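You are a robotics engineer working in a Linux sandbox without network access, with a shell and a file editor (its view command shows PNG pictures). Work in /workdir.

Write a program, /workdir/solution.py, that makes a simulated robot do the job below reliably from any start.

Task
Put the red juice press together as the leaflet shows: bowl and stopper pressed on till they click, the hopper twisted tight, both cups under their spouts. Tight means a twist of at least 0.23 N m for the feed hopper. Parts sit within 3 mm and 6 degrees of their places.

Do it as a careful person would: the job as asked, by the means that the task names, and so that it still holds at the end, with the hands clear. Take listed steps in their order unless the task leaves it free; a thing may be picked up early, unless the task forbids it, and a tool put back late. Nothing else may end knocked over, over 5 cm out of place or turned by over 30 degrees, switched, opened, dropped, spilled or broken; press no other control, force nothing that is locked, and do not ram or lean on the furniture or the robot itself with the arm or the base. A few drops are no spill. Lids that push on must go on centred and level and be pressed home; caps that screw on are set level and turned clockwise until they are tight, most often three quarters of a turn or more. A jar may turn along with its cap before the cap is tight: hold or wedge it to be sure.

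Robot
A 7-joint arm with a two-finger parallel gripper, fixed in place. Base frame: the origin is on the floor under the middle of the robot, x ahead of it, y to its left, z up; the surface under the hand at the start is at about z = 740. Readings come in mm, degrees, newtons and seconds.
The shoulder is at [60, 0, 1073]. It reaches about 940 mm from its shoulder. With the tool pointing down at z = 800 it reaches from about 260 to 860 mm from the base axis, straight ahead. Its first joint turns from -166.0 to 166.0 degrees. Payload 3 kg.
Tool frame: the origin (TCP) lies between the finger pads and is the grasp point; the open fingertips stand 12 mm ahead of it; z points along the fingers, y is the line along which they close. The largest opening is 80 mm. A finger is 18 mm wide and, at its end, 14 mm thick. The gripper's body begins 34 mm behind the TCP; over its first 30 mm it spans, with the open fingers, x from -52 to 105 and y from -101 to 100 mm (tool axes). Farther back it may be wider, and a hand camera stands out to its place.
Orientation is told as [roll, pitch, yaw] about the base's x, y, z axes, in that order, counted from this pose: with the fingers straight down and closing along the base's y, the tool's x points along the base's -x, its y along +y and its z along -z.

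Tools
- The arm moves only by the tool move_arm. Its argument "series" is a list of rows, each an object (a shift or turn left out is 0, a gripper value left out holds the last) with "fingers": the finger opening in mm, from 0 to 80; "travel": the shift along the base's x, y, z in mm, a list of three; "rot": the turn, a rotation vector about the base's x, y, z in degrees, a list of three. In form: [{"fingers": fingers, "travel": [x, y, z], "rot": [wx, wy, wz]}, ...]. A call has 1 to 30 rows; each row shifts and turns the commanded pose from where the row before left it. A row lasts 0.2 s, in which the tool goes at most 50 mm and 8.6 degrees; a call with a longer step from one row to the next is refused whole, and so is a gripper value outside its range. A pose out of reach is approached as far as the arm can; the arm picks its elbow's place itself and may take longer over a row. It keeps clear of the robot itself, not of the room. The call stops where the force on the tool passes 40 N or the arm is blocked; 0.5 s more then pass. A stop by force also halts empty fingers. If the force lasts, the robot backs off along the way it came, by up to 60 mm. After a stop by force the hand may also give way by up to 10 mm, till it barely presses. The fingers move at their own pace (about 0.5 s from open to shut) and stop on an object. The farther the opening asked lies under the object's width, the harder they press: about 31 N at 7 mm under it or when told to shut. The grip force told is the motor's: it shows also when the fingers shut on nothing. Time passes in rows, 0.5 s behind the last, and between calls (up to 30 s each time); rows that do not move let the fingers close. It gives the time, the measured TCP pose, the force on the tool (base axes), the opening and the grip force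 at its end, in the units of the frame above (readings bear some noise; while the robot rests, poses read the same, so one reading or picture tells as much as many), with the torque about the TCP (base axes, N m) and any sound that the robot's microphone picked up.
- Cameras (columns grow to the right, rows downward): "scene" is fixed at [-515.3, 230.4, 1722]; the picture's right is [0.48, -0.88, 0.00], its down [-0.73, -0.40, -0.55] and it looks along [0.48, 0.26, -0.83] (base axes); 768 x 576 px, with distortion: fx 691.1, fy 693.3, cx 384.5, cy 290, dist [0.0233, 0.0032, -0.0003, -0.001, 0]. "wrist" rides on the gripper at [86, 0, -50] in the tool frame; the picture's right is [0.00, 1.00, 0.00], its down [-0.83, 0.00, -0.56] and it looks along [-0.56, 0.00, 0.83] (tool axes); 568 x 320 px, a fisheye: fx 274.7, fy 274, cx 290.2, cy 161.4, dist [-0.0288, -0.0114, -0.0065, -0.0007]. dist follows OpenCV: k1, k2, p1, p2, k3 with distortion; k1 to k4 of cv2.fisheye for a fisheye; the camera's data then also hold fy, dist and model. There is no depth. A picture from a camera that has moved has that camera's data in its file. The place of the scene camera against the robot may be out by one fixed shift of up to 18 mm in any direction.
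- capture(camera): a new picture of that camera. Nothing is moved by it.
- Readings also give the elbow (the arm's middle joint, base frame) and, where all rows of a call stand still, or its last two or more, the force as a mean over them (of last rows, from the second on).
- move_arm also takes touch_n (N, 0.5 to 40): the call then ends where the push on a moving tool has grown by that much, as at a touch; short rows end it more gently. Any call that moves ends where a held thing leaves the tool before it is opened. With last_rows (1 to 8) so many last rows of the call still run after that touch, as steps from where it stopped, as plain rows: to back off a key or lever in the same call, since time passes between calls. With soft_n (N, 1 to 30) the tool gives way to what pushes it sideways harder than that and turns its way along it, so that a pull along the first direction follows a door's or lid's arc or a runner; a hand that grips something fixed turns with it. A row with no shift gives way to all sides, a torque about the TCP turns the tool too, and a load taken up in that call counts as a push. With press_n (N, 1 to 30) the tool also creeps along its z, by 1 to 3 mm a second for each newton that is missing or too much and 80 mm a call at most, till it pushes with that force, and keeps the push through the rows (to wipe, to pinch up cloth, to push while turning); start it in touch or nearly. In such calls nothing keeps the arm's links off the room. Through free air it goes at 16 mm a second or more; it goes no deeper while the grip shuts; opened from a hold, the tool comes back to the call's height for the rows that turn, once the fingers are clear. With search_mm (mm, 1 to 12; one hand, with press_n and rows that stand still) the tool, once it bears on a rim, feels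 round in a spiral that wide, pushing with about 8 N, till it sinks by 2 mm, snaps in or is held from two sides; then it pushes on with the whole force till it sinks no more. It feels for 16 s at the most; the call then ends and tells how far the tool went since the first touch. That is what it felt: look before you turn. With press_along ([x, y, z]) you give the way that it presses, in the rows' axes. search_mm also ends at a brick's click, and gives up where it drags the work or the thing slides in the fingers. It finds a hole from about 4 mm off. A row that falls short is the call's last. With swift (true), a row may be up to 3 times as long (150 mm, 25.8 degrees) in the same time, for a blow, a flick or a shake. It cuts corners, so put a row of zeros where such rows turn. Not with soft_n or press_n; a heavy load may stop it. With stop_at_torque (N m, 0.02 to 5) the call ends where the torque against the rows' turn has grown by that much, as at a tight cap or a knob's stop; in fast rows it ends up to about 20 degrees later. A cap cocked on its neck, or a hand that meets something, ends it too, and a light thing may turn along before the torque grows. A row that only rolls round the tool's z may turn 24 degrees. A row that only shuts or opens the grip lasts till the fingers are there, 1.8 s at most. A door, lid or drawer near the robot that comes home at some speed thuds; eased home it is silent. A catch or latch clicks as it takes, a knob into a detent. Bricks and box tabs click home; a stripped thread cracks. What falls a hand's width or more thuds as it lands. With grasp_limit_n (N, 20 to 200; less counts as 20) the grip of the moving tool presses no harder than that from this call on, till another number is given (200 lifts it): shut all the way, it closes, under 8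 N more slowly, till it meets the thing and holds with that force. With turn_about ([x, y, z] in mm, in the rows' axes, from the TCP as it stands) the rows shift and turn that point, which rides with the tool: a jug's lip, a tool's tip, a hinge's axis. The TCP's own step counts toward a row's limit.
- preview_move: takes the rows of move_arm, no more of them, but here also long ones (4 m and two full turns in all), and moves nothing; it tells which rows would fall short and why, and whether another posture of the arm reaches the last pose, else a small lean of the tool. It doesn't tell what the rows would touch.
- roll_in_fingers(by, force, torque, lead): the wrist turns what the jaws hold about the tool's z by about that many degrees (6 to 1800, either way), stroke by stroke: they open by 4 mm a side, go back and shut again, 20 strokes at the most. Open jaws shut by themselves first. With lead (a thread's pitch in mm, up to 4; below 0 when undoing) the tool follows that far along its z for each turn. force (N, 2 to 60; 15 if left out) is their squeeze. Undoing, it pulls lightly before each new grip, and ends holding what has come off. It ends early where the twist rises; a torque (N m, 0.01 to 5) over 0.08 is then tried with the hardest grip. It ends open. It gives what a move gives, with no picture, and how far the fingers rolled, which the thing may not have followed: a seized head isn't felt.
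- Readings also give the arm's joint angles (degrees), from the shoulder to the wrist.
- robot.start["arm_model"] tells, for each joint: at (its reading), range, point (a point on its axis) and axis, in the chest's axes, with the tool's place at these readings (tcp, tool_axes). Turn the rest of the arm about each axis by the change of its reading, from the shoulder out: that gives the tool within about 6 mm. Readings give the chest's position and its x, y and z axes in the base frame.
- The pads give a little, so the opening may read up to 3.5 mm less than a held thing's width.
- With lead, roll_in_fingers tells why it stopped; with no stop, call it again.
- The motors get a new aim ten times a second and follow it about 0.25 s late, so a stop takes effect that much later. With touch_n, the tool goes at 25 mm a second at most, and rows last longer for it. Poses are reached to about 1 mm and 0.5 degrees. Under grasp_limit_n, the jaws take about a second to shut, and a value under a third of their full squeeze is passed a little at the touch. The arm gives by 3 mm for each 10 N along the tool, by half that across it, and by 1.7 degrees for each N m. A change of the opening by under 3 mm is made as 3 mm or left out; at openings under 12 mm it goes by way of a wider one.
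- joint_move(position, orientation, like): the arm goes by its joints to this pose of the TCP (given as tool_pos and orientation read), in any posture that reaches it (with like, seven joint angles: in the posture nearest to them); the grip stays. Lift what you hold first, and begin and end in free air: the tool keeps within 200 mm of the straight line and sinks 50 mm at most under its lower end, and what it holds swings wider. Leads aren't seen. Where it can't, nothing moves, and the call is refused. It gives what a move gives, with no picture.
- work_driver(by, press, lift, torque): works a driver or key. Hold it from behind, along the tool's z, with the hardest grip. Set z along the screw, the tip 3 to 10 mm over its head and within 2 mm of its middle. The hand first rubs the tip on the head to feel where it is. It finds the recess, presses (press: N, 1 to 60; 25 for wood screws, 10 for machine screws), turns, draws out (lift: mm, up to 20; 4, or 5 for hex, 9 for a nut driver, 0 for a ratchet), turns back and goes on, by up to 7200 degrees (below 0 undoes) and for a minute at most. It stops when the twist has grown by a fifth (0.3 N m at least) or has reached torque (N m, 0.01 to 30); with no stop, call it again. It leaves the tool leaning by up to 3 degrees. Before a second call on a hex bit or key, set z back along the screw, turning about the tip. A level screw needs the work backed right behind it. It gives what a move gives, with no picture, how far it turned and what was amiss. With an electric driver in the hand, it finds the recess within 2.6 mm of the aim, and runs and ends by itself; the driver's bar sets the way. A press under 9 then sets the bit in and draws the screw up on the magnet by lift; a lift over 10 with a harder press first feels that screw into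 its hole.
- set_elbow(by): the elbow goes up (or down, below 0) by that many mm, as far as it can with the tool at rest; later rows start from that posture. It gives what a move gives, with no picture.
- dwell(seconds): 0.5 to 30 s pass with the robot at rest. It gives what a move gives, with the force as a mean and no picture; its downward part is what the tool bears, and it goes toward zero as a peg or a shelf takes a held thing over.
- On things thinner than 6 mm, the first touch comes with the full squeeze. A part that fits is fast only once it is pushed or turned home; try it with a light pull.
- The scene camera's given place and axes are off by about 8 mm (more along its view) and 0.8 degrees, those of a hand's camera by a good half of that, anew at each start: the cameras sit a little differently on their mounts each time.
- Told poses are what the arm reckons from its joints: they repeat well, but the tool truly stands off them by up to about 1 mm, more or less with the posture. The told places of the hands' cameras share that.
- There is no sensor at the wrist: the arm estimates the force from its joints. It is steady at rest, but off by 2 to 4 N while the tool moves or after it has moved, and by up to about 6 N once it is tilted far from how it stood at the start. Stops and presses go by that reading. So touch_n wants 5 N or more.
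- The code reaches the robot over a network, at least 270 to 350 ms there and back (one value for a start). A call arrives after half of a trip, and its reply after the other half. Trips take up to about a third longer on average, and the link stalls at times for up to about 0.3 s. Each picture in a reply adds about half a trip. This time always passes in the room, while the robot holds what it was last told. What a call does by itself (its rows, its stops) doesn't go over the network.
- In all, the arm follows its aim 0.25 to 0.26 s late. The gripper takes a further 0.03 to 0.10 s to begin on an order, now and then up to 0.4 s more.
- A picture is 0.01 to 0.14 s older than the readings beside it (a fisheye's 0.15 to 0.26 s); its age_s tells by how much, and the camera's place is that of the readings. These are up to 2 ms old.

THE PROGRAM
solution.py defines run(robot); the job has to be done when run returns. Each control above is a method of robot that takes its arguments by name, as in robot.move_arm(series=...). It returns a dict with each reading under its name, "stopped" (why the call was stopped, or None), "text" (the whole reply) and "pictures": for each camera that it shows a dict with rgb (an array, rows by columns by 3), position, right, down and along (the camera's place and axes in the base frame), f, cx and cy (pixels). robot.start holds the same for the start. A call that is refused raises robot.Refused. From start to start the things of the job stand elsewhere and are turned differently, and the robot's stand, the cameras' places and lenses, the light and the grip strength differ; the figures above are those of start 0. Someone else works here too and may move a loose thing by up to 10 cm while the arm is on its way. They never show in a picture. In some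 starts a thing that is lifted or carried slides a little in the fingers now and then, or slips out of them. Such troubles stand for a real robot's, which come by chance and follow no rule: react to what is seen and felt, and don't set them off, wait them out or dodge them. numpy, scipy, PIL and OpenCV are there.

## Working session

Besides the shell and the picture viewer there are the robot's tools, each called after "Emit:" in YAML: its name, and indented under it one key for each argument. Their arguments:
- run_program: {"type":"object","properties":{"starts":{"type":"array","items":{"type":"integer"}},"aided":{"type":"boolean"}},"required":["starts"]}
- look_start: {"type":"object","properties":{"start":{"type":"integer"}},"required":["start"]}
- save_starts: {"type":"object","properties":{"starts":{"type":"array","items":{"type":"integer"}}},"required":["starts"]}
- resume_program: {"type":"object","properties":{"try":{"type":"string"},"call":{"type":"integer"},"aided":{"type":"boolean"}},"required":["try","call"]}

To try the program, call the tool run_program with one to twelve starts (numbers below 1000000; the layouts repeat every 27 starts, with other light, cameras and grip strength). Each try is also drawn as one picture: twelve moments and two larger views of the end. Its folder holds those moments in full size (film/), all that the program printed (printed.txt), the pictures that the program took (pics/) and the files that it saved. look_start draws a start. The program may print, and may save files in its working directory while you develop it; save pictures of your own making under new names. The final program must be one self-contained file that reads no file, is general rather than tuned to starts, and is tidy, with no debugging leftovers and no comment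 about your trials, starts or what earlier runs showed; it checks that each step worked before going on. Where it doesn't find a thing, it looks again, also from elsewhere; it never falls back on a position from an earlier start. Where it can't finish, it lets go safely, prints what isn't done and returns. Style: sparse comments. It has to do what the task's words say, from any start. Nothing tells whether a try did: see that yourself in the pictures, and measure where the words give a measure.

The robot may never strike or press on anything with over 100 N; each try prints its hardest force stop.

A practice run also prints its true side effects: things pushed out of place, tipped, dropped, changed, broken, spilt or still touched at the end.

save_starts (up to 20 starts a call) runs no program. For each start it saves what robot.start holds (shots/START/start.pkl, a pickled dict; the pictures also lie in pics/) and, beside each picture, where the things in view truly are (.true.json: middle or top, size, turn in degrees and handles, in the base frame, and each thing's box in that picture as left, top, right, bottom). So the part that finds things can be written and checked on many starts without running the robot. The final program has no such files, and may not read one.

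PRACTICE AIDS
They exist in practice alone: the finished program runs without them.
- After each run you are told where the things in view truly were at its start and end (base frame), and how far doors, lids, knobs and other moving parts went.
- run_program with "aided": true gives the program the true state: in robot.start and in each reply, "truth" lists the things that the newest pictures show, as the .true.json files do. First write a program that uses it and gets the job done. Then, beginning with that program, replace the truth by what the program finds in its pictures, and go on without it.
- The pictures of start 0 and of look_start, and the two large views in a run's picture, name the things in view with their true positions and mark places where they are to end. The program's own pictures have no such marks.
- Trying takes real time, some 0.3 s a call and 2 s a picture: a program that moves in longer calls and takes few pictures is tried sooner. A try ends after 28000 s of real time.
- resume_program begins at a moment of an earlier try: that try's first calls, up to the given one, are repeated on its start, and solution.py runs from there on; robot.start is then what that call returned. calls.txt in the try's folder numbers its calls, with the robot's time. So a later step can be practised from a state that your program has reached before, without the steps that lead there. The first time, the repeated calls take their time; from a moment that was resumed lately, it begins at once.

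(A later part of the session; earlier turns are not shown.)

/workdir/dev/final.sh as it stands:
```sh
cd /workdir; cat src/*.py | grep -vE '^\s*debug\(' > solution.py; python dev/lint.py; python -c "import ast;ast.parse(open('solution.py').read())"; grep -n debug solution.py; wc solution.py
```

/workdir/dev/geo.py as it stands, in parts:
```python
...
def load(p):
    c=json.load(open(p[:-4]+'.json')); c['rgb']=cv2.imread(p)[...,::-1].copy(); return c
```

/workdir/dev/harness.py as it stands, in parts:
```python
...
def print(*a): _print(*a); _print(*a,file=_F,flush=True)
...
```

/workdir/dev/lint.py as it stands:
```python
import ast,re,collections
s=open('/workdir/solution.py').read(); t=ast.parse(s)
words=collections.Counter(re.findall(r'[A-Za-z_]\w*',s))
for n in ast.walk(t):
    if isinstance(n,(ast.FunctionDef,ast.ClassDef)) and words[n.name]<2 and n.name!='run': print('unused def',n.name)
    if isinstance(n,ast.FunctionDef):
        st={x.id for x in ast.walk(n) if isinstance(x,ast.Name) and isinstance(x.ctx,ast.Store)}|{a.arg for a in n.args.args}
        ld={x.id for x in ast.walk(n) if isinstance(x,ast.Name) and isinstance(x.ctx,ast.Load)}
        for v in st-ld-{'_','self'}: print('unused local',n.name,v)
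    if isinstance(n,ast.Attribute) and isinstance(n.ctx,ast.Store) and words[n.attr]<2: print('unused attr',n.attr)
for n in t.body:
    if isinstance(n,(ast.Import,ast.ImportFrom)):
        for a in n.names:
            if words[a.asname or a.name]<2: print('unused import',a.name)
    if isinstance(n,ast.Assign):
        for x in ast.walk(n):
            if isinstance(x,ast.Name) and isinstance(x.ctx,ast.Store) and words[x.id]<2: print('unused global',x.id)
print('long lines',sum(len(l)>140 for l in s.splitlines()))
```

View /tmp/m.png

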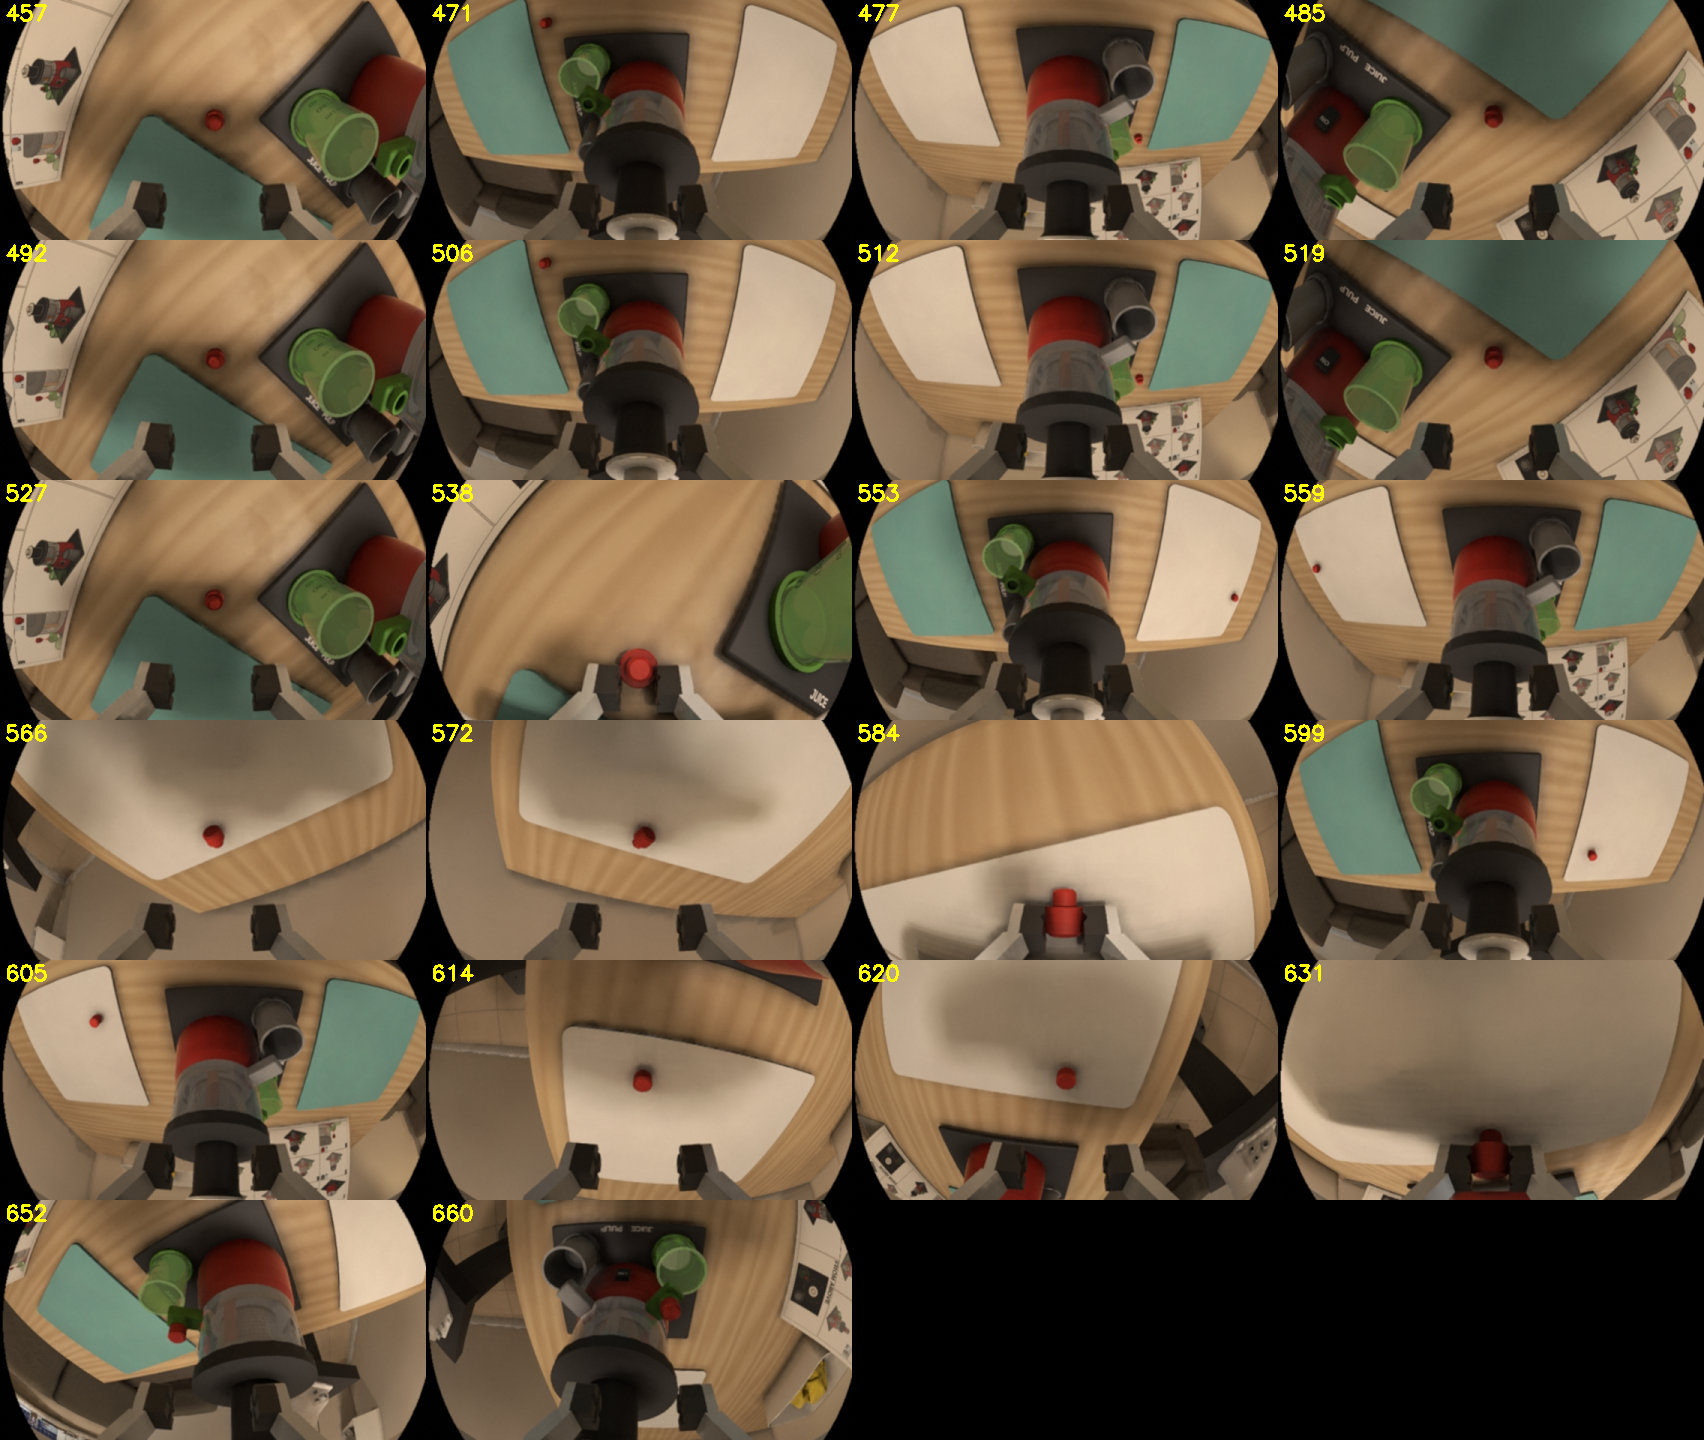

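```bash
cd /workdir; sh dev/final.sh; cmp solution.py dev/final_v6.py && echo same
```

```text
long lines 0
 1734 10845 90958 solution.py
same
```

Emit:
run_program:
  starts: [372,373,374,375,376,377,378,379,380]

```text
start 372: the program ran to its end; ended at 828 s after 493 calls; force stops 0; side effects: none; picture: runs/109_start372/film.png
truly, at the start (base frame, mm): juicer motor middle [442.0, 556.0, 804.0], turned 136.0 degrees; juice cup middle [48.0, 543.0, 781.0], turned -102.0 degrees; pulp cup middle [454.0, 180.0, 784.0], turned 130.0 degrees; wiper cage middle [146.0, 623.0, 782.0], turned -55.0 degrees; strainer basket middle [606.0, 163.0, 785.0], turned 14.0 degrees; auger middle [447.0, 302.0, 784.0], turned 7.0 degrees; pusher middle [565.0, 370.0, 788.0], turned -40.0 degrees; juicing bowl middle [218.0, 748.0, 789.0], turned -45.0 degrees; feed hopper middle [756.0, 268.0, 785.0], turned 166.0 degrees; spout stopper middle [275.0, 629.0, 759.0], turned 105.0 degrees; white draining board middle [581.0, 280.0, 744.0], turned -42.0 degrees
truly, at the end (base frame, mm): juicer motor middle [442.0, 556.0, 804.0], turned 136.0 degrees; juice cup middle [530.0, 549.0, 788.0], turned -180.0 degrees; pulp cup middle [432.0, 643.0, 788.0], turned 179.0 degrees; pusher middle [423.0, 538.0, 968.0], turned 63.0 degrees; juicing bowl middle [431.0, 545.0, 879.0], turned 136.0 degrees; feed hopper middle [423.0, 537.0, 949.0], turned -94.0 degrees; spout stopper middle [502.0, 546.0, 868.0], turned -68.0 degrees
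The juice press is assembled.

start 373: the program ran to its end; ended at 1053 s after 619 calls; force stops 0; side effects: none; picture: runs/109_start373/film.png
truly, at the start (base frame, mm): juicer motor middle [349.0, 521.0, 804.0], turned -130.0 degrees; juice cup middle [38.0, 598.0, 784.0], turned -132.0 degrees; pulp cup middle [422.0, 292.0, 784.0], turned 178.0 degrees; wiper cage middle [52.0, 726.0, 782.0], turned -47.0 degrees; strainer basket middle [587.0, 162.0, 785.0], turned 78.0 degrees; auger middle [482.0, 352.0, 784.0], turned -49.0 degrees; pusher middle [545.0, 406.0, 788.0], turned 52.0 degrees; juicing bowl middle [200.0, 813.0, 789.0], turned -158.0 degrees; feed hopper middle [736.0, 335.0, 783.0], turned 93.0 degrees; spout stopper middle [-33.0, 805.0, 751.0], turned -178.0 degrees
truly, at the end (base frame, mm): juicer motor middle [349.0, 521.0, 804.0], turned -130.0 degrees; juice cup middle [351.0, 609.0, 788.0], turned -95.0 degrees; pulp cup middle [263.0, 504.0, 788.0], turned -43.0 degrees; pusher middle [370.0, 504.0, 968.0], turned 112.0 degrees; juicing bowl middle [361.0, 511.0, 879.0], turned -130.0 degrees; feed hopper middle [370.0, 504.0, 949.0], turned -136.0 degrees; spout stopper middle [356.0, 583.0, 868.0], turned 19.0 degrees
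auger: it slipped out of the fingers
stopper: it has moved
The juice press is assembled.

start 374: the program ran to its end; ended at 846 s after 476 calls; force stops 0; side effects: none; picture: runs/109_start374/film.png
truly, at the start (base frame, mm): juicer motor middle [468.0, 485.0, 804.0], turned 54.0 degrees; juice cup middle [167.0, 439.0, 781.0], turned -178.0 degrees; pulp cup middle [522.0, 179.0, 784.0], turned -26.0 degrees; wiper cage middle [138.0, 749.0, 782.0], turned 90.0 degrees; strainer basket middle [657.0, 129.0, 785.0], turned 48.0 degrees; auger middle [491.0, 275.0, 784.0], turned 46.0 degrees; pusher middle [587.0, 240.0, 788.0], turned 25.0 degrees; juicing bowl middle [327.0, 677.0, 789.0], turned -142.0 degrees; feed hopper middle [807.0, 232.0, 783.0], turned -65.0 degrees; spout stopper middle [301.0, 554.0, 759.0], turned -40.0 degrees
truly, at the end (base frame, mm): juicer motor middle [468.0, 485.0, 804.0], turned 54.0 degrees; juice cup middle [473.0, 397.0, 788.0], turned 15.0 degrees; pusher middle [447.0, 501.0, 968.0], turned -91.0 degrees; juicing bowl middle [456.0, 494.0, 879.0], turned 54.0 degrees; feed hopper middle [446.0, 501.0, 949.0], turned 26.0 degrees; spout stopper middle [466.0, 423.0, 868.0], turned 68.0 degrees
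The juice press is assembled.

start 375: the program ran to its end; ended at 932 s after 549 calls; force stops 0; side effects: none; picture: runs/109_start375/film.png
truly, at the start (base frame, mm): juicer motor middle [394.0, 565.0, 804.0], turned -46.0 degrees; juice cup middle [143.0, 571.0, 784.0], turned 35.0 degrees; pulp cup middle [564.0, 215.0, 784.0], turned -105.0 degrees; wiper cage middle [67.0, 745.0, 782.0], turned 100.0 degrees; strainer basket middle [636.0, 294.0, 785.0], turned 48.0 degrees; auger middle [539.0, 363.0, 784.0], turned 63.0 degrees; pusher middle [583.0, 490.0, 788.0], turned -2.0 degrees; juicing bowl middle [231.0, 854.0, 789.0], turned -66.0 degrees; feed hopper middle [736.0, 404.0, 785.0], turned -121.0 degrees; spout stopper middle [297.0, 704.0, 751.0], turned 30.0 degrees
truly, at the end (base frame, mm): juicer motor middle [394.0, 565.0, 804.0], turned -46.0 degrees; juice cup middle [307.0, 576.0, 788.0], turned -129.0 degrees; pulp cup middle [403.0, 478.0, 788.0], turned -135.0 degrees; pusher middle [414.0, 584.0, 968.0], turned -29.0 degrees; juicing bowl middle [405.0, 576.0, 879.0], turned -46.0 degrees; feed hopper middle [413.0, 584.0, 949.0], turned -102.0 degrees; spout stopper middle [334.0, 578.0, 868.0], turned 138.0 degrees
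hopper: it slipped out of the fingers
The juice press is assembled.

start 376: the program ran to its end; ended at 785 s after 469 calls; force stops 0; side effects: none; picture: runs/109_start376/film.png
truly, at the start (base frame, mm): juicer motor middle [472.0, 501.0, 804.0], turned 145.0 degrees; juice cup middle [36.0, 599.0, 784.0], turned -85.0 degrees; pulp cup middle [426.0, 232.0, 782.0], turned 140.0 degrees; wiper cage middle [197.0, 814.0, 782.0], turned -30.0 degrees; strainer basket middle [652.0, 183.0, 785.0], turned 61.0 degrees; auger middle [714.0, 63.0, 780.0], turned -165.0 degrees; pusher middle [644.0, 361.0, 788.0], turned -72.0 degrees; juicing bowl middle [320.0, 698.0, 789.0], turned 151.0 degrees; feed hopper middle [814.0, 268.0, 784.0], turned -160.0 degrees; spout stopper middle [210.0, 554.0, 759.0], turned 48.0 degrees; white draining board middle [625.0, 203.0, 744.0], turned -48.0 degrees
truly, at the end (base frame, mm): juicer motor middle [472.0, 501.0, 804.0], turned 145.0 degrees; juice cup middle [560.0, 508.0, 788.0], turned -53.0 degrees; pulp cup middle [449.0, 585.0, 788.0], turned -146.0 degrees; pusher middle [457.0, 479.0, 968.0], turned -6.0 degrees; juicing bowl middle [464.0, 488.0, 879.0], turned 145.0 degrees; feed hopper middle [457.0, 479.0, 949.0], turned -25.0 degrees; spout stopper middle [534.0, 500.0, 868.0], turned -123.0 degrees
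The juice press is assembled.

start 377: the program ran to its end; ended at 764 s after 456 calls; force stops 0; side effects: none; picture: runs/109_start377/film.png
truly, at the start (base frame, mm): juicer motor middle [382.0, 462.0, 804.0], turned 37.0 degrees; juice cup middle [104.0, 568.0, 784.0], turned -151.0 degrees; pulp cup middle [434.0, 219.0, 784.0], turned 62.0 degrees; wiper cage middle [13.0, 709.0, 782.0], turned 6.0 degrees; strainer basket middle [635.0, 202.0, 785.0], turned -137.0 degrees; auger middle [524.0, 281.0, 784.0], turned 37.0 degrees; pusher middle [610.0, 386.0, 788.0], turned 128.0 degrees; juicing bowl middle [300.0, 709.0, 789.0], turned 34.0 degrees; feed hopper middle [742.0, 320.0, 785.0], turned 90.0 degrees; spout stopper middle [93.0, 795.0, 759.0], turned 105.0 degrees
truly, at the end (base frame, mm): juicer motor middle [382.0, 462.0, 804.0], turned 37.0 degrees; juice cup middle [362.0, 376.0, 788.0], turned -69.0 degrees; pusher middle [366.0, 483.0, 968.0], turned 133.0 degrees; juicing bowl middle [373.0, 474.0, 879.0], turned 38.0 degrees; feed hopper middle [366.0, 483.0, 949.0], turned -150.0 degrees; spout stopper middle [363.0, 403.0, 868.0], turned 108.0 degrees
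pulp cup: it slipped out of the fingers
The juice press is assembled.

start 378: the program ran to its end; ended at 844 s after 458 calls; force stops 0; side effects: none; picture: runs/109_start378/film.png
truly, at the start (base frame, mm): juicer motor middle [65.0, 488.0, 804.0], turned 0.0 degrees; juice cup middle [-143.0, 318.0, 784.0], turned -90.0 degrees; pulp cup middle [472.0, 318.0, 784.0], turned 161.0 degrees; wiper cage middle [-259.0, 378.0, 782.0], turned 67.0 degrees; strainer basket middle [460.0, 453.0, 785.0], turned -175.0 degrees; auger middle [308.0, 397.0, 784.0], turned 94.0 degrees; pusher middle [273.0, 516.0, 788.0], turned -91.0 degrees; juicing bowl middle [-344.0, 583.0, 789.0], turned 87.0 degrees; feed hopper middle [457.0, 620.0, 785.0], turned -53.0 degrees; spout stopper middle [-110.0, 535.0, 759.0], turned 116.0 degrees; teal draining board middle [-252.0, 472.0, 744.0], turned -4.0 degrees; juicer leaflet middle [-114.0, 779.0, 873.0], turned -4.0 degrees
truly, at the end (base frame, mm): juicer motor middle [65.0, 488.0, 804.0], turned 0.0 degrees; juice cup middle [-4.0, 433.0, 788.0], turned 88.0 degrees; pulp cup middle [133.0, 434.0, 788.0], turned -55.0 degrees; pusher middle [64.0, 515.0, 968.0], turned -116.0 degrees; juicing bowl middle [65.0, 504.0, 879.0], turned 0.0 degrees; feed hopper middle [65.0, 515.0, 949.0], turned -35.0 degrees; spout stopper middle [14.0, 453.0, 868.0], turned 139.0 degrees
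The juice press is assembled.

start 379: the program ran to its end; ended at 771 s after 444 calls; force stops 0; side effects: none; picture: runs/109_start379/film.png
truly, at the start (base frame, mm): juicer motor middle [453.0, 462.0, 804.0], turned 135.0 degrees; juice cup middle [84.0, 489.0, 784.0], turned 140.0 degrees; pulp cup middle [442.0, 181.0, 784.0], turned -48.0 degrees; wiper cage middle [47.0, 610.0, 782.0], turned 60.0 degrees; strainer basket middle [566.0, 90.0, 785.0], turned -142.0 degrees; auger middle [533.0, 269.0, 784.0], turned 160.0 degrees; pusher middle [614.0, 352.0, 788.0], turned 162.0 degrees; juicing bowl middle [204.0, 729.0, 789.0], turned 61.0 degrees; feed hopper middle [759.0, 192.0, 784.0], turned 99.0 degrees; spout stopper middle [363.0, 592.0, 751.0], turned -51.0 degrees; white draining board middle [585.0, 193.0, 744.0], turned -48.0 degrees
truly, at the end (base frame, mm): juicer motor middle [453.0, 462.0, 804.0], turned 135.0 degrees; juice cup middle [541.0, 454.0, 788.0], turned 112.0 degrees; pulp cup middle [444.0, 549.0, 788.0], turned -11.0 degrees; pusher middle [435.0, 444.0, 968.0], turned 170.0 degrees; juicing bowl middle [443.0, 451.0, 879.0], turned 135.0 degrees; feed hopper middle [434.0, 443.0, 949.0], turned -127.0 degrees; spout stopper middle [514.0, 451.0, 868.0], turned 151.0 degrees
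The juice press is assembled.

start 380: the program ran to its end; ended at 1149 s after 677 calls; force stops 0; side effects: none; picture: runs/109_start380/film.png
truly, at the start (base frame, mm): juicer motor middle [493.0, 636.0, 804.0], turned -139.0 degrees; juice cup middle [164.0, 614.0, 784.0], turned 137.0 degrees; pulp cup middle [499.0, 315.0, 784.0], turned -92.0 degrees; wiper cage middle [89.0, 819.0, 781.0], turned -61.0 degrees; strainer basket middle [716.0, 164.0, 782.0], turned -130.0 degrees; auger middle [602.0, 514.0, 776.0], turned 128.0 degrees; pusher middle [698.0, 460.0, 788.0], turned -52.0 degrees; juicing bowl middle [324.0, 808.0, 789.0], turned -44.0 degrees; feed hopper middle [791.0, 321.0, 785.0], turned -119.0 degrees; spout stopper middle [240.0, 735.0, 759.0], turned 73.0 degrees
truly, at the end (base frame, mm): juicer motor middle [421.0, 589.0, 804.0], turned -158.0 degrees; juice cup middle [464.0, 665.0, 788.0], turned 63.0 degrees; pulp cup middle [337.0, 615.0, 788.0], turned 40.0 degrees; pusher middle [431.0, 564.0, 968.0], turned -180.0 degrees; juicing bowl middle [426.0, 575.0, 879.0], turned -158.0 degrees; feed hopper middle [431.0, 564.0, 949.0], turned 23.0 degrees; spout stopper middle [455.0, 641.0, 868.0], turned 171.0 degrees
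juice cup: it slipped out of the fingers
auger: it slipped out of the fingers
auger: it does not go in
The juice press is assembled.
```

```bash
cd /workdir; python3 - <<'EOF'
import glob,cv2,numpy as np
ims=[]
for run in ('109_start374','109_start377','109_start380'):
    fs=sorted(glob.glob(f'/workdir/runs/{run}/pics/*_wrist.png'),key=lambda f:int(f.split('/')[-1].split('_')[0]))[-3:]
    for f in fs:
        im=cv2.imread(f); cv2.putText(im,run[-3:]+' '+f.split('/')[-1].split('_')[0],(5,20),0,0.7,(0,255,255),2); ims.append(im)
cv2.imwrite('/tmp/m.png',np.vstack([np.hstack(ims[i:i+3]) for i in range(0,len(ims),3)]))
EOF
```

```text
(no output)
```

View /tmp/m.png

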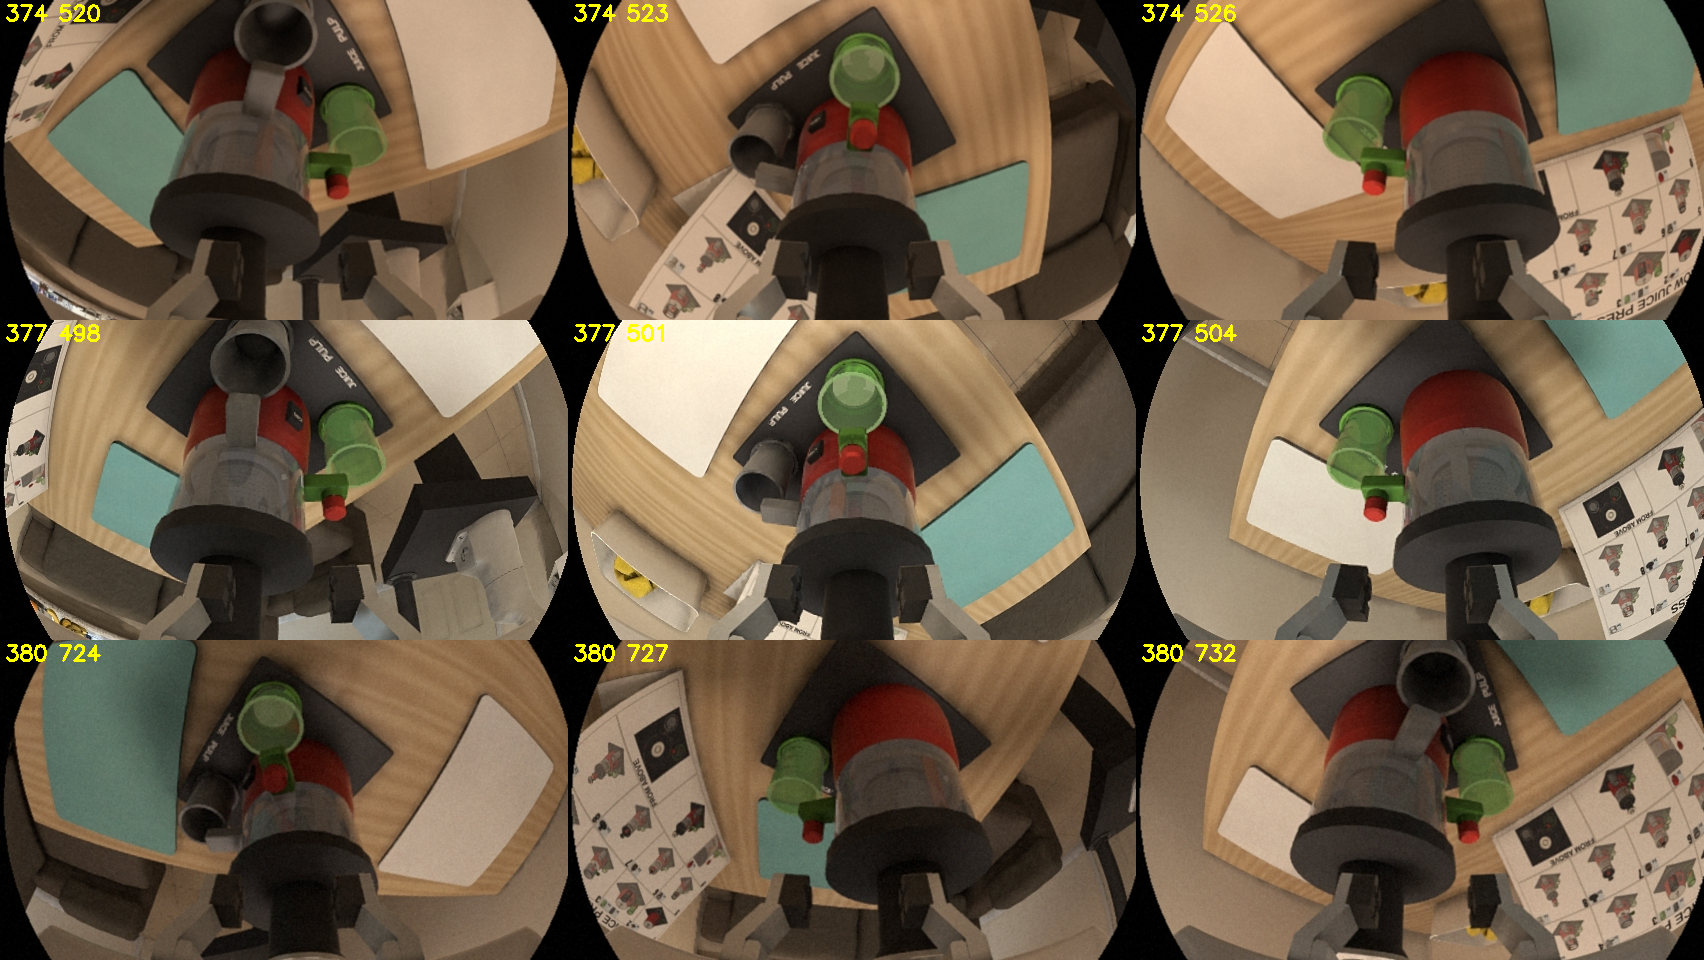

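View /workdir/runs/109_start380/film.png

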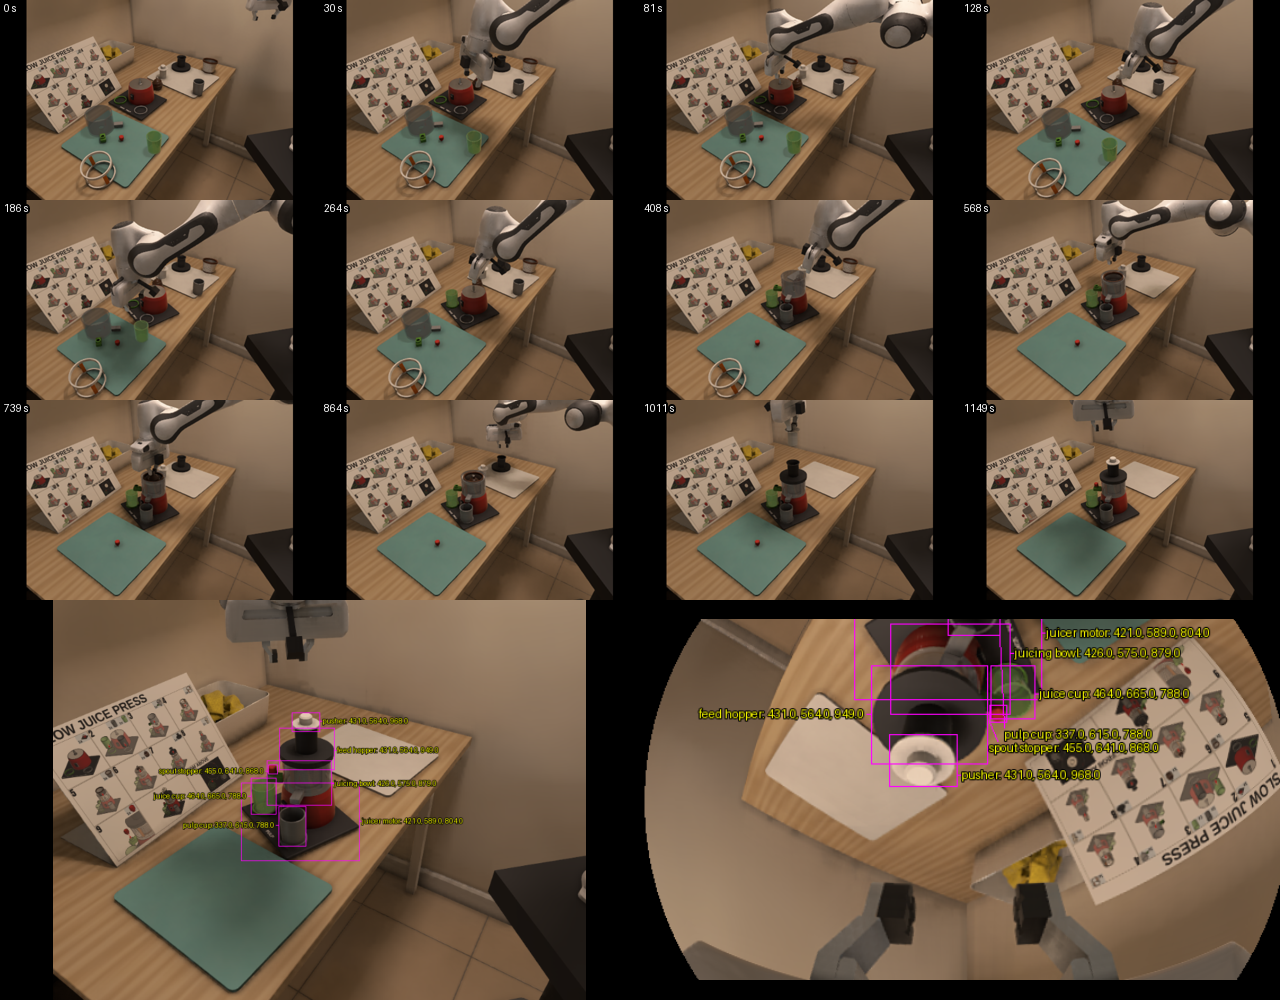

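```bash
cd /workdir; python3 - <<'EOF'
import glob,pickle,numpy as np
for d in sorted(glob.glob('runs/*_start*')):
    s=int(d.split('start')[1])
    if s%27!=2: continue
    try: log=pickle.load(open(d+'/log2.pkl','rb'))[0]
    except Exception as e: print(d,'no log'); continue
    for name in ('teal draining board','white draining board','juicer motor'):
        seq=[(t['centre'],t['yaw']) for e in log for t in e[2] if t['name']==name]
        if seq: print(d,name,seq[0],seq[-1],round(float(np.linalg.norm(np.subtract(seq[0][0],seq[-1][0])))))
EOF
python3 - <<'EOF'
import glob,cv2,numpy as np
fs=sorted(glob.glob('/workdir/runs/109_start380/film/*.png')); print(fs)
a,b=cv2.imread(fs[0]),cv2.imread(fs[3])
cv2.imwrite('/tmp/m.png',np.hstack([a,b]))
EOF
```

```text
runs/015_start29 no log
runs/035_start56 teal draining board ([240.0, 757.0, 744.0], -45.0) ([240.0, 757.0, 744.0], -45.0) 0
runs/035_start56 white draining board ([676.0, 341.0, 744.0], -52.0) ([677.0, 342.0, 744.0], -52.0) 1
runs/035_start56 juicer motor ([493.0, 636.0, 804.0], -139.0) ([493.0, 636.0, 804.0], -139.0) 0
runs/042_start83 teal draining board ([240.0, 757.0, 744.0], -45.0) ([218.0, 775.0, 744.0], -49.0) 28
runs/042_start83 white draining board ([676.0, 341.0, 744.0], -52.0) ([676.0, 341.0, 744.0], -52.0) 0
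runs/042_start83 juicer motor ([493.0, 636.0, 804.0], -139.0) ([422.0, 590.0, 804.0], -159.0) 85
runs/064_start137 no log
runs/065_start137 teal draining board ([240.0, 757.0, 744.0], -45.0) ([219.0, 774.0, 744.0], -48.0) 27
runs/065_start137 white draining board ([676.0, 341.0, 744.0], -52.0) ([676.0, 342.0, 744.0], -52.0) 1
runs/065_start137 juicer motor ([493.0, 636.0, 804.0], -139.0) ([425.0, 593.0, 804.0], -158.0) 80
runs/071_start326 no log
runs/072_start326 teal draining board ([240.0, 757.0, 744.0], -45.0) ([220.0, 773.0, 744.0], -48.0) 26
runs/072_start326 white draining board ([676.0, 341.0, 744.0], -52.0) ([676.0, 341.0, 744.0], -52.0) 0
runs/072_start326 juicer motor ([493.0, 636.0, 804.0], -139.0) ([425.0, 592.0, 804.0], -157.0) 81
runs/073_start326 no log
runs/074_start326 no log
runs/075_start326 no log
runs/076_start326 no log
runs/077_start326 no log
runs/079_start326 no log
runs/080_start326 teal draining board ([220.0, 772.0, 744.0], -49.0) ([220.0, 772.0, 744.0], -49.0) 0
runs/080_start326 white draining board ([676.0, 341.0, 744.0], -52.0) ([676.0, 341.0, 744.0], -52.0) 0
runs/080_start326 juicer motor ([421.0, 589.0, 804.0], -157.0) ([421.0, 589.0, 804.0], -157.0) 0
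runs/081_start326 teal draining board ([220.0, 772.0, 744.0], -49.0) ([220.0, 772.0, 744.0], -49.0) 0
runs/081_start326 white draining board ([676.0, 341.0, 744.0], -52.0) ([676.0, 341.0, 744.0], -52.0) 0
runs/081_start326 juicer motor ([421.0, 589.0, 804.0], -157.0) ([421.0, 589.0, 804.0], -157.0) 0
runs/082_start353 no log
runs/109_start380 no log
['/workdir/runs/109_start380/film/00_0s.png', '/workdir/runs/109_start380/film/01_30s.png', '/workdir/runs/109_start380/film/02_81s.png', '/workdir/runs/109_start380/film/03_128s.png', '/workdir/runs/109_start380/film/04_186s.png', '/workdir/runs/109_start380/film/05_264s.png', '/workdir/runs/109_start380/film/06_408s.png', '/workdir/runs/109_start380/film/07_568s.png', '/workdir/runs/109_start380/film/08_739s.png', '/workdir/runs/109_start380/film/09_864s.png', '/workdir/runs/109_start380/film/10_1011s.png', '/workdir/runs/109_start380/film/11_1149s.png']
```

View /tmp/m.png

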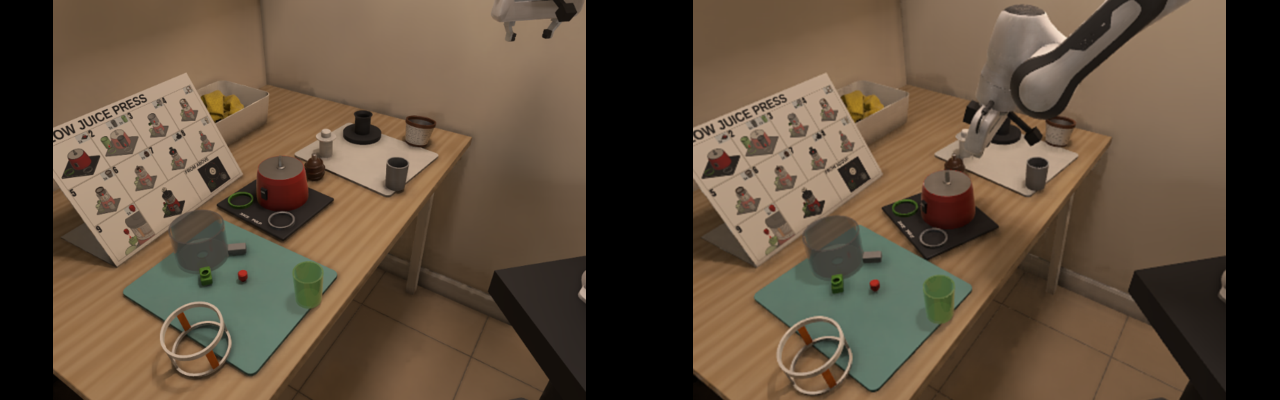

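```bash
cd /workdir; python3 - <<'EOF'
import glob,cv2,numpy as np
ims=[]
for run,lo,hi in (('109_start373',560,780),('109_start380',800,930)):
    caps=[(int(l.split()[0]),float(l.split()[1])) for l in open(f'/workdir/runs/{run}/calls.txt') if l.split()[-1]=='capture']
    fs=sorted(glob.glob(f'/workdir/runs/{run}/pics/*.png'),key=lambda f:int(f.split('/')[-1].split('_')[0]))[2:]
    sel=[(c,f) for c,f in zip(caps,fs) if lo<c[1]<hi]
    for c,f in sel[::len(sel)//12+1]:
        im=cv2.resize(cv2.imread(f),(426,240)); cv2.putText(im,f'{run[-3:]} call {c[0]}',(5,20),0,0.7,(0,255,255),2); ims.append(im)
while len(ims)%4: ims.append(ims[0]*0)
cv2.imwrite('/tmp/m.png',np.vstack([np.hstack(ims[i:i+4]) for i in range(0,len(ims),4)]))
EOF
```

```text
(no output)
```

View /tmp/m.png

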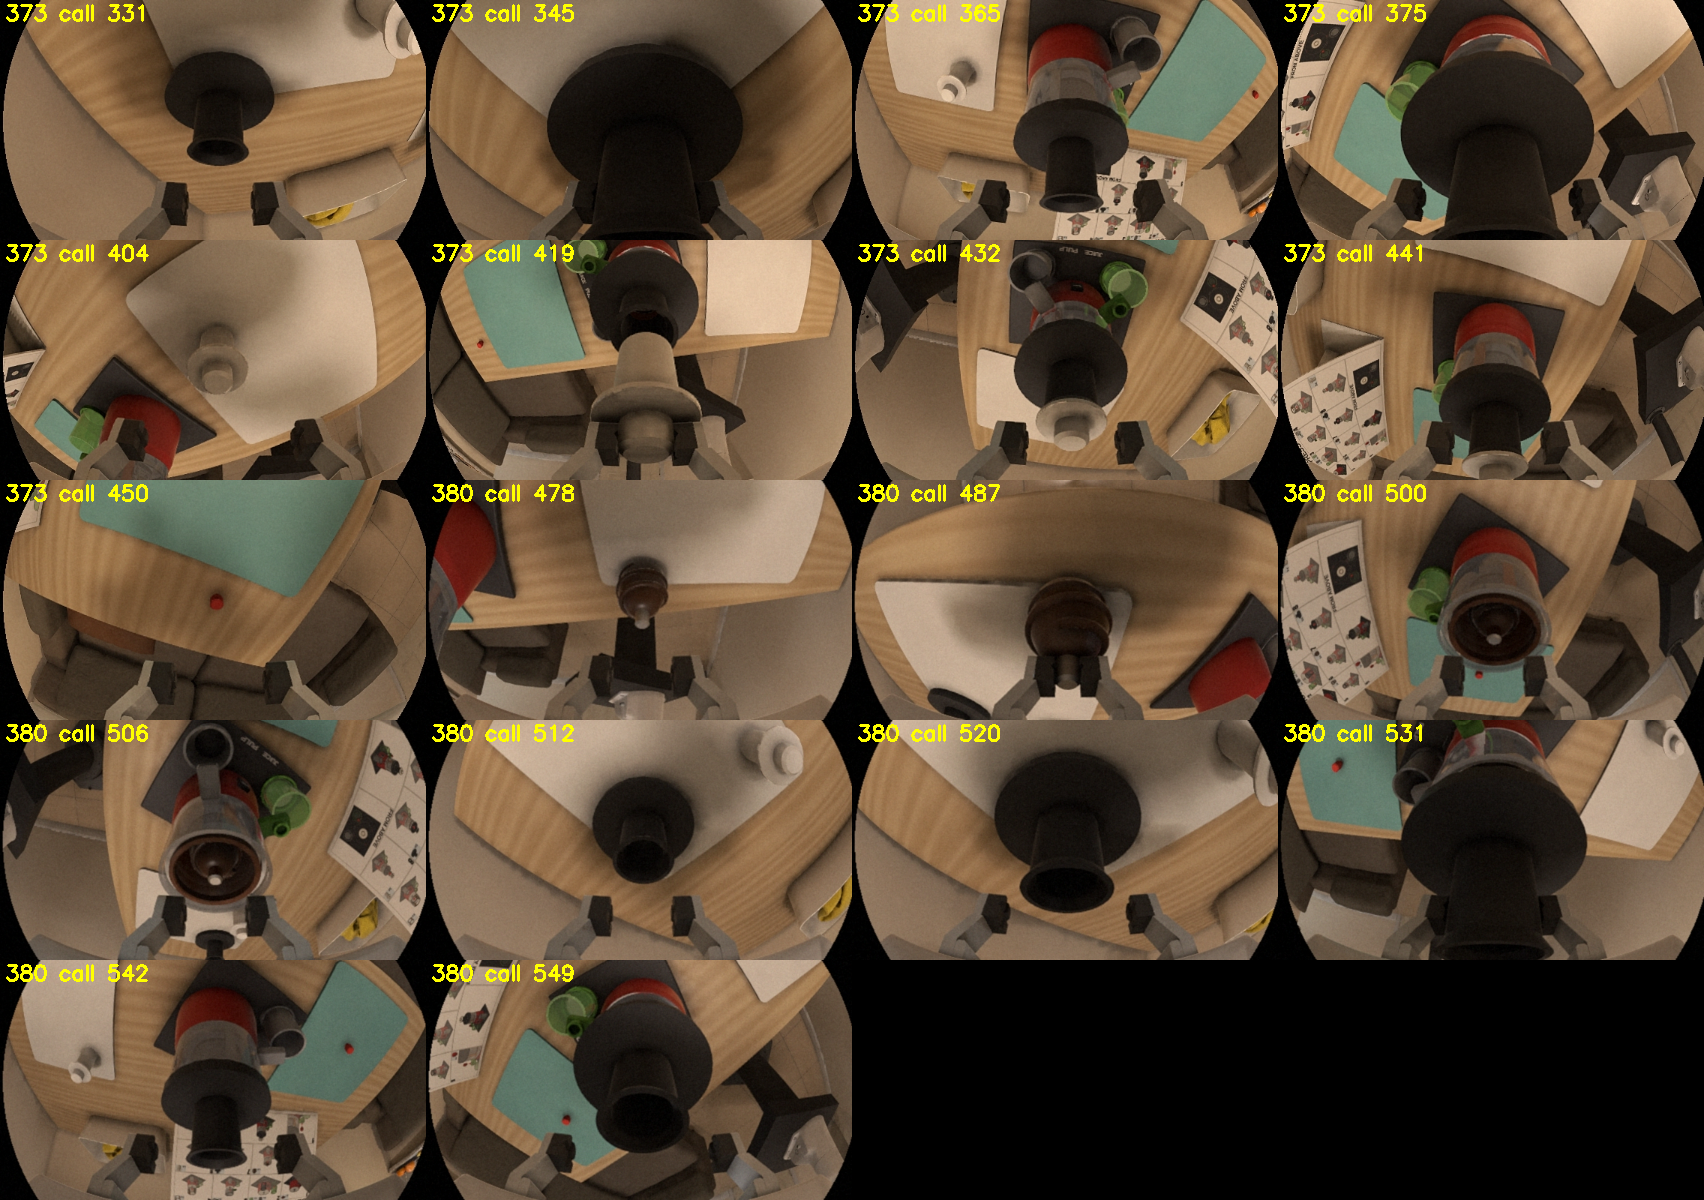

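```bash
cd /workdir && cmp solution.py dev/final_v6.py && echo same && wc -l solution.py && grep -n "open(\|pickle\|truth\|imwrite\|np.load\|np.save" solution.py | head; grep -n "#" solution.py | head -60
```

```text
same
1734 solution.py
17:# The hand in tool axes, as boxes from corner to corner; a finger is measured from its pad.
22:# The forearm as balls, so far back from the wrist and so far out along its hinge.
30:# ---------------------------------------------------------------- geometry
111:# ---------------------------------------------------------------- shapes
244:# Colours are log red/green, log blue/green and log brightness.
283:# ---------------------------------------------------------------- vision
500:# ---------------------------------------------------------------- the arm
591:            # Far round to the side, the elbow needs time to keep clear of the robot's body.
606:            # Lowering the elbow swings the forearm away from the robot's mast.
630:        # With the upper arm near the vertical, this would turn the shoulder half round.
727:# ---------------------------------------------------------------- the parts
807:# ---------------------------------------------------------------- what stands where
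969:        # The head of an upturned stopper alone passes for an upright one; an upright bowl passes for an upturned one.
1127:# ---------------------------------------------------------------- the job
1136:    # ------------------------------------------------------------ moving
1204:    # ------------------------------------------------------------ looking
1275:            # The first and the last picture disagree if the motor was moved in between.
1325:        # An empty seat has round edges of its own, which match a little.
1386:    # ------------------------------------------------------------ handling
1458:        # The hopper is let go just above its thread, which would otherwise jerk the bowl out of its catch.
1513:    # ------------------------------------------------------------ making things fast
1549:        # A slight push from the side pops the bowl's catch, so the palm holds it down while the fingers shut.
1588:        # Where no snap came, the thread may not be as was thought, so the other way is tried next.
1610:    # ------------------------------------------------------------ the steps
1669:            # What falls near a cup may knock it out of its ring, so that is looked at again.
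```

```bash
cd /workdir && ls && ls -d */109_start* 2>/dev/null | head -20; cat dev/peek.py
```

```text
dev
pics
runs
shots
solution.py
src
start0
runs/109_start372
runs/109_start373
runs/109_start374
runs/109_start375
runs/109_start376
runs/109_start377
runs/109_start378
runs/109_start379
runs/109_start380
def run(robot):
    r=robot.capture(camera='wrist')
    for t in r['truth']:
        print(t['name'],t['centre'],t['yaw'],t['tilt'])
```

```bash
cd /workdir && for s in 373 380; do echo == $s; cat runs/109_start$s/printed.txt | head -40; ls runs/109_start$s; wc -l runs/109_start$s/calls.txt; done; sed -n 290,345p runs/109_start373/calls.txt | cut -c1-200
```

```text
== 373
auger: it slipped out of the fingers
stopper: it has moved
The juice press is assembled.
calls.txt
film
film.png
pics
printed.txt
solution.py
619 runs/109_start373/calls.txt
== 380
juice cup: it slipped out of the fingers
auger: it slipped out of the fingers
auger: it does not go in
The juice press is assembled.
calls.txt
film
film.png
pics
printed.txt
solution.py
677 runs/109_start380/calls.txt
290 495.5 s move_arm
291 495.8 s capture
292 496.4 s preview_move
293 499.7 s move_arm
294 501.4 s set_elbow
295 501.7 s capture
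296 506.4 s move_arm
297 506.8 s preview_move
298 508.0 s move_arm
299 508.4 s capture
300 509.8 s move_arm
301 512.2 s move_arm
302 513.5 s move_arm
303 514.5 s move_arm
304 514.9 s capture
305 516.7 s move_arm
306 517.1 s preview_move
307 518.7 s move_arm
308 522.3 s move_arm
309 525.2 s move_arm
310 525.5 s capture
311 527.9 s move_arm
312 533.9 s move_arm
313 536.4 s move_arm
314 537.6 s move_arm
315 539.2 s move_arm
316 539.7 s preview_move
317 542.1 s move_arm
318 542.4 s capture
319 543.0 s preview_move
320 546.2 s move_arm
321 546.5 s capture
322 547.1 s preview_move
323 550.4 s move_arm
324 550.7 s capture
325 552.6 s preview_move
326 555.8 s move_arm
327 556.2 s capture
328 556.7 s preview_move
329 558.5 s move_arm
330 559.8 s set_elbow
331 560.1 s capture
332 560.7 s preview_move
333 565.5 s move_arm
334 567.0 s set_elbow
335 567.3 s capture
336 570.4 s move_arm
337 570.8 s preview_move
338 576.6 s move_arm
339 578.4 s move_arm
340 578.7 s capture
341 580.1 s move_arm
342 582.6 s move_arm
343 584.4 s move_arm
344 585.4 s move_arm
345 585.7 s capture
```

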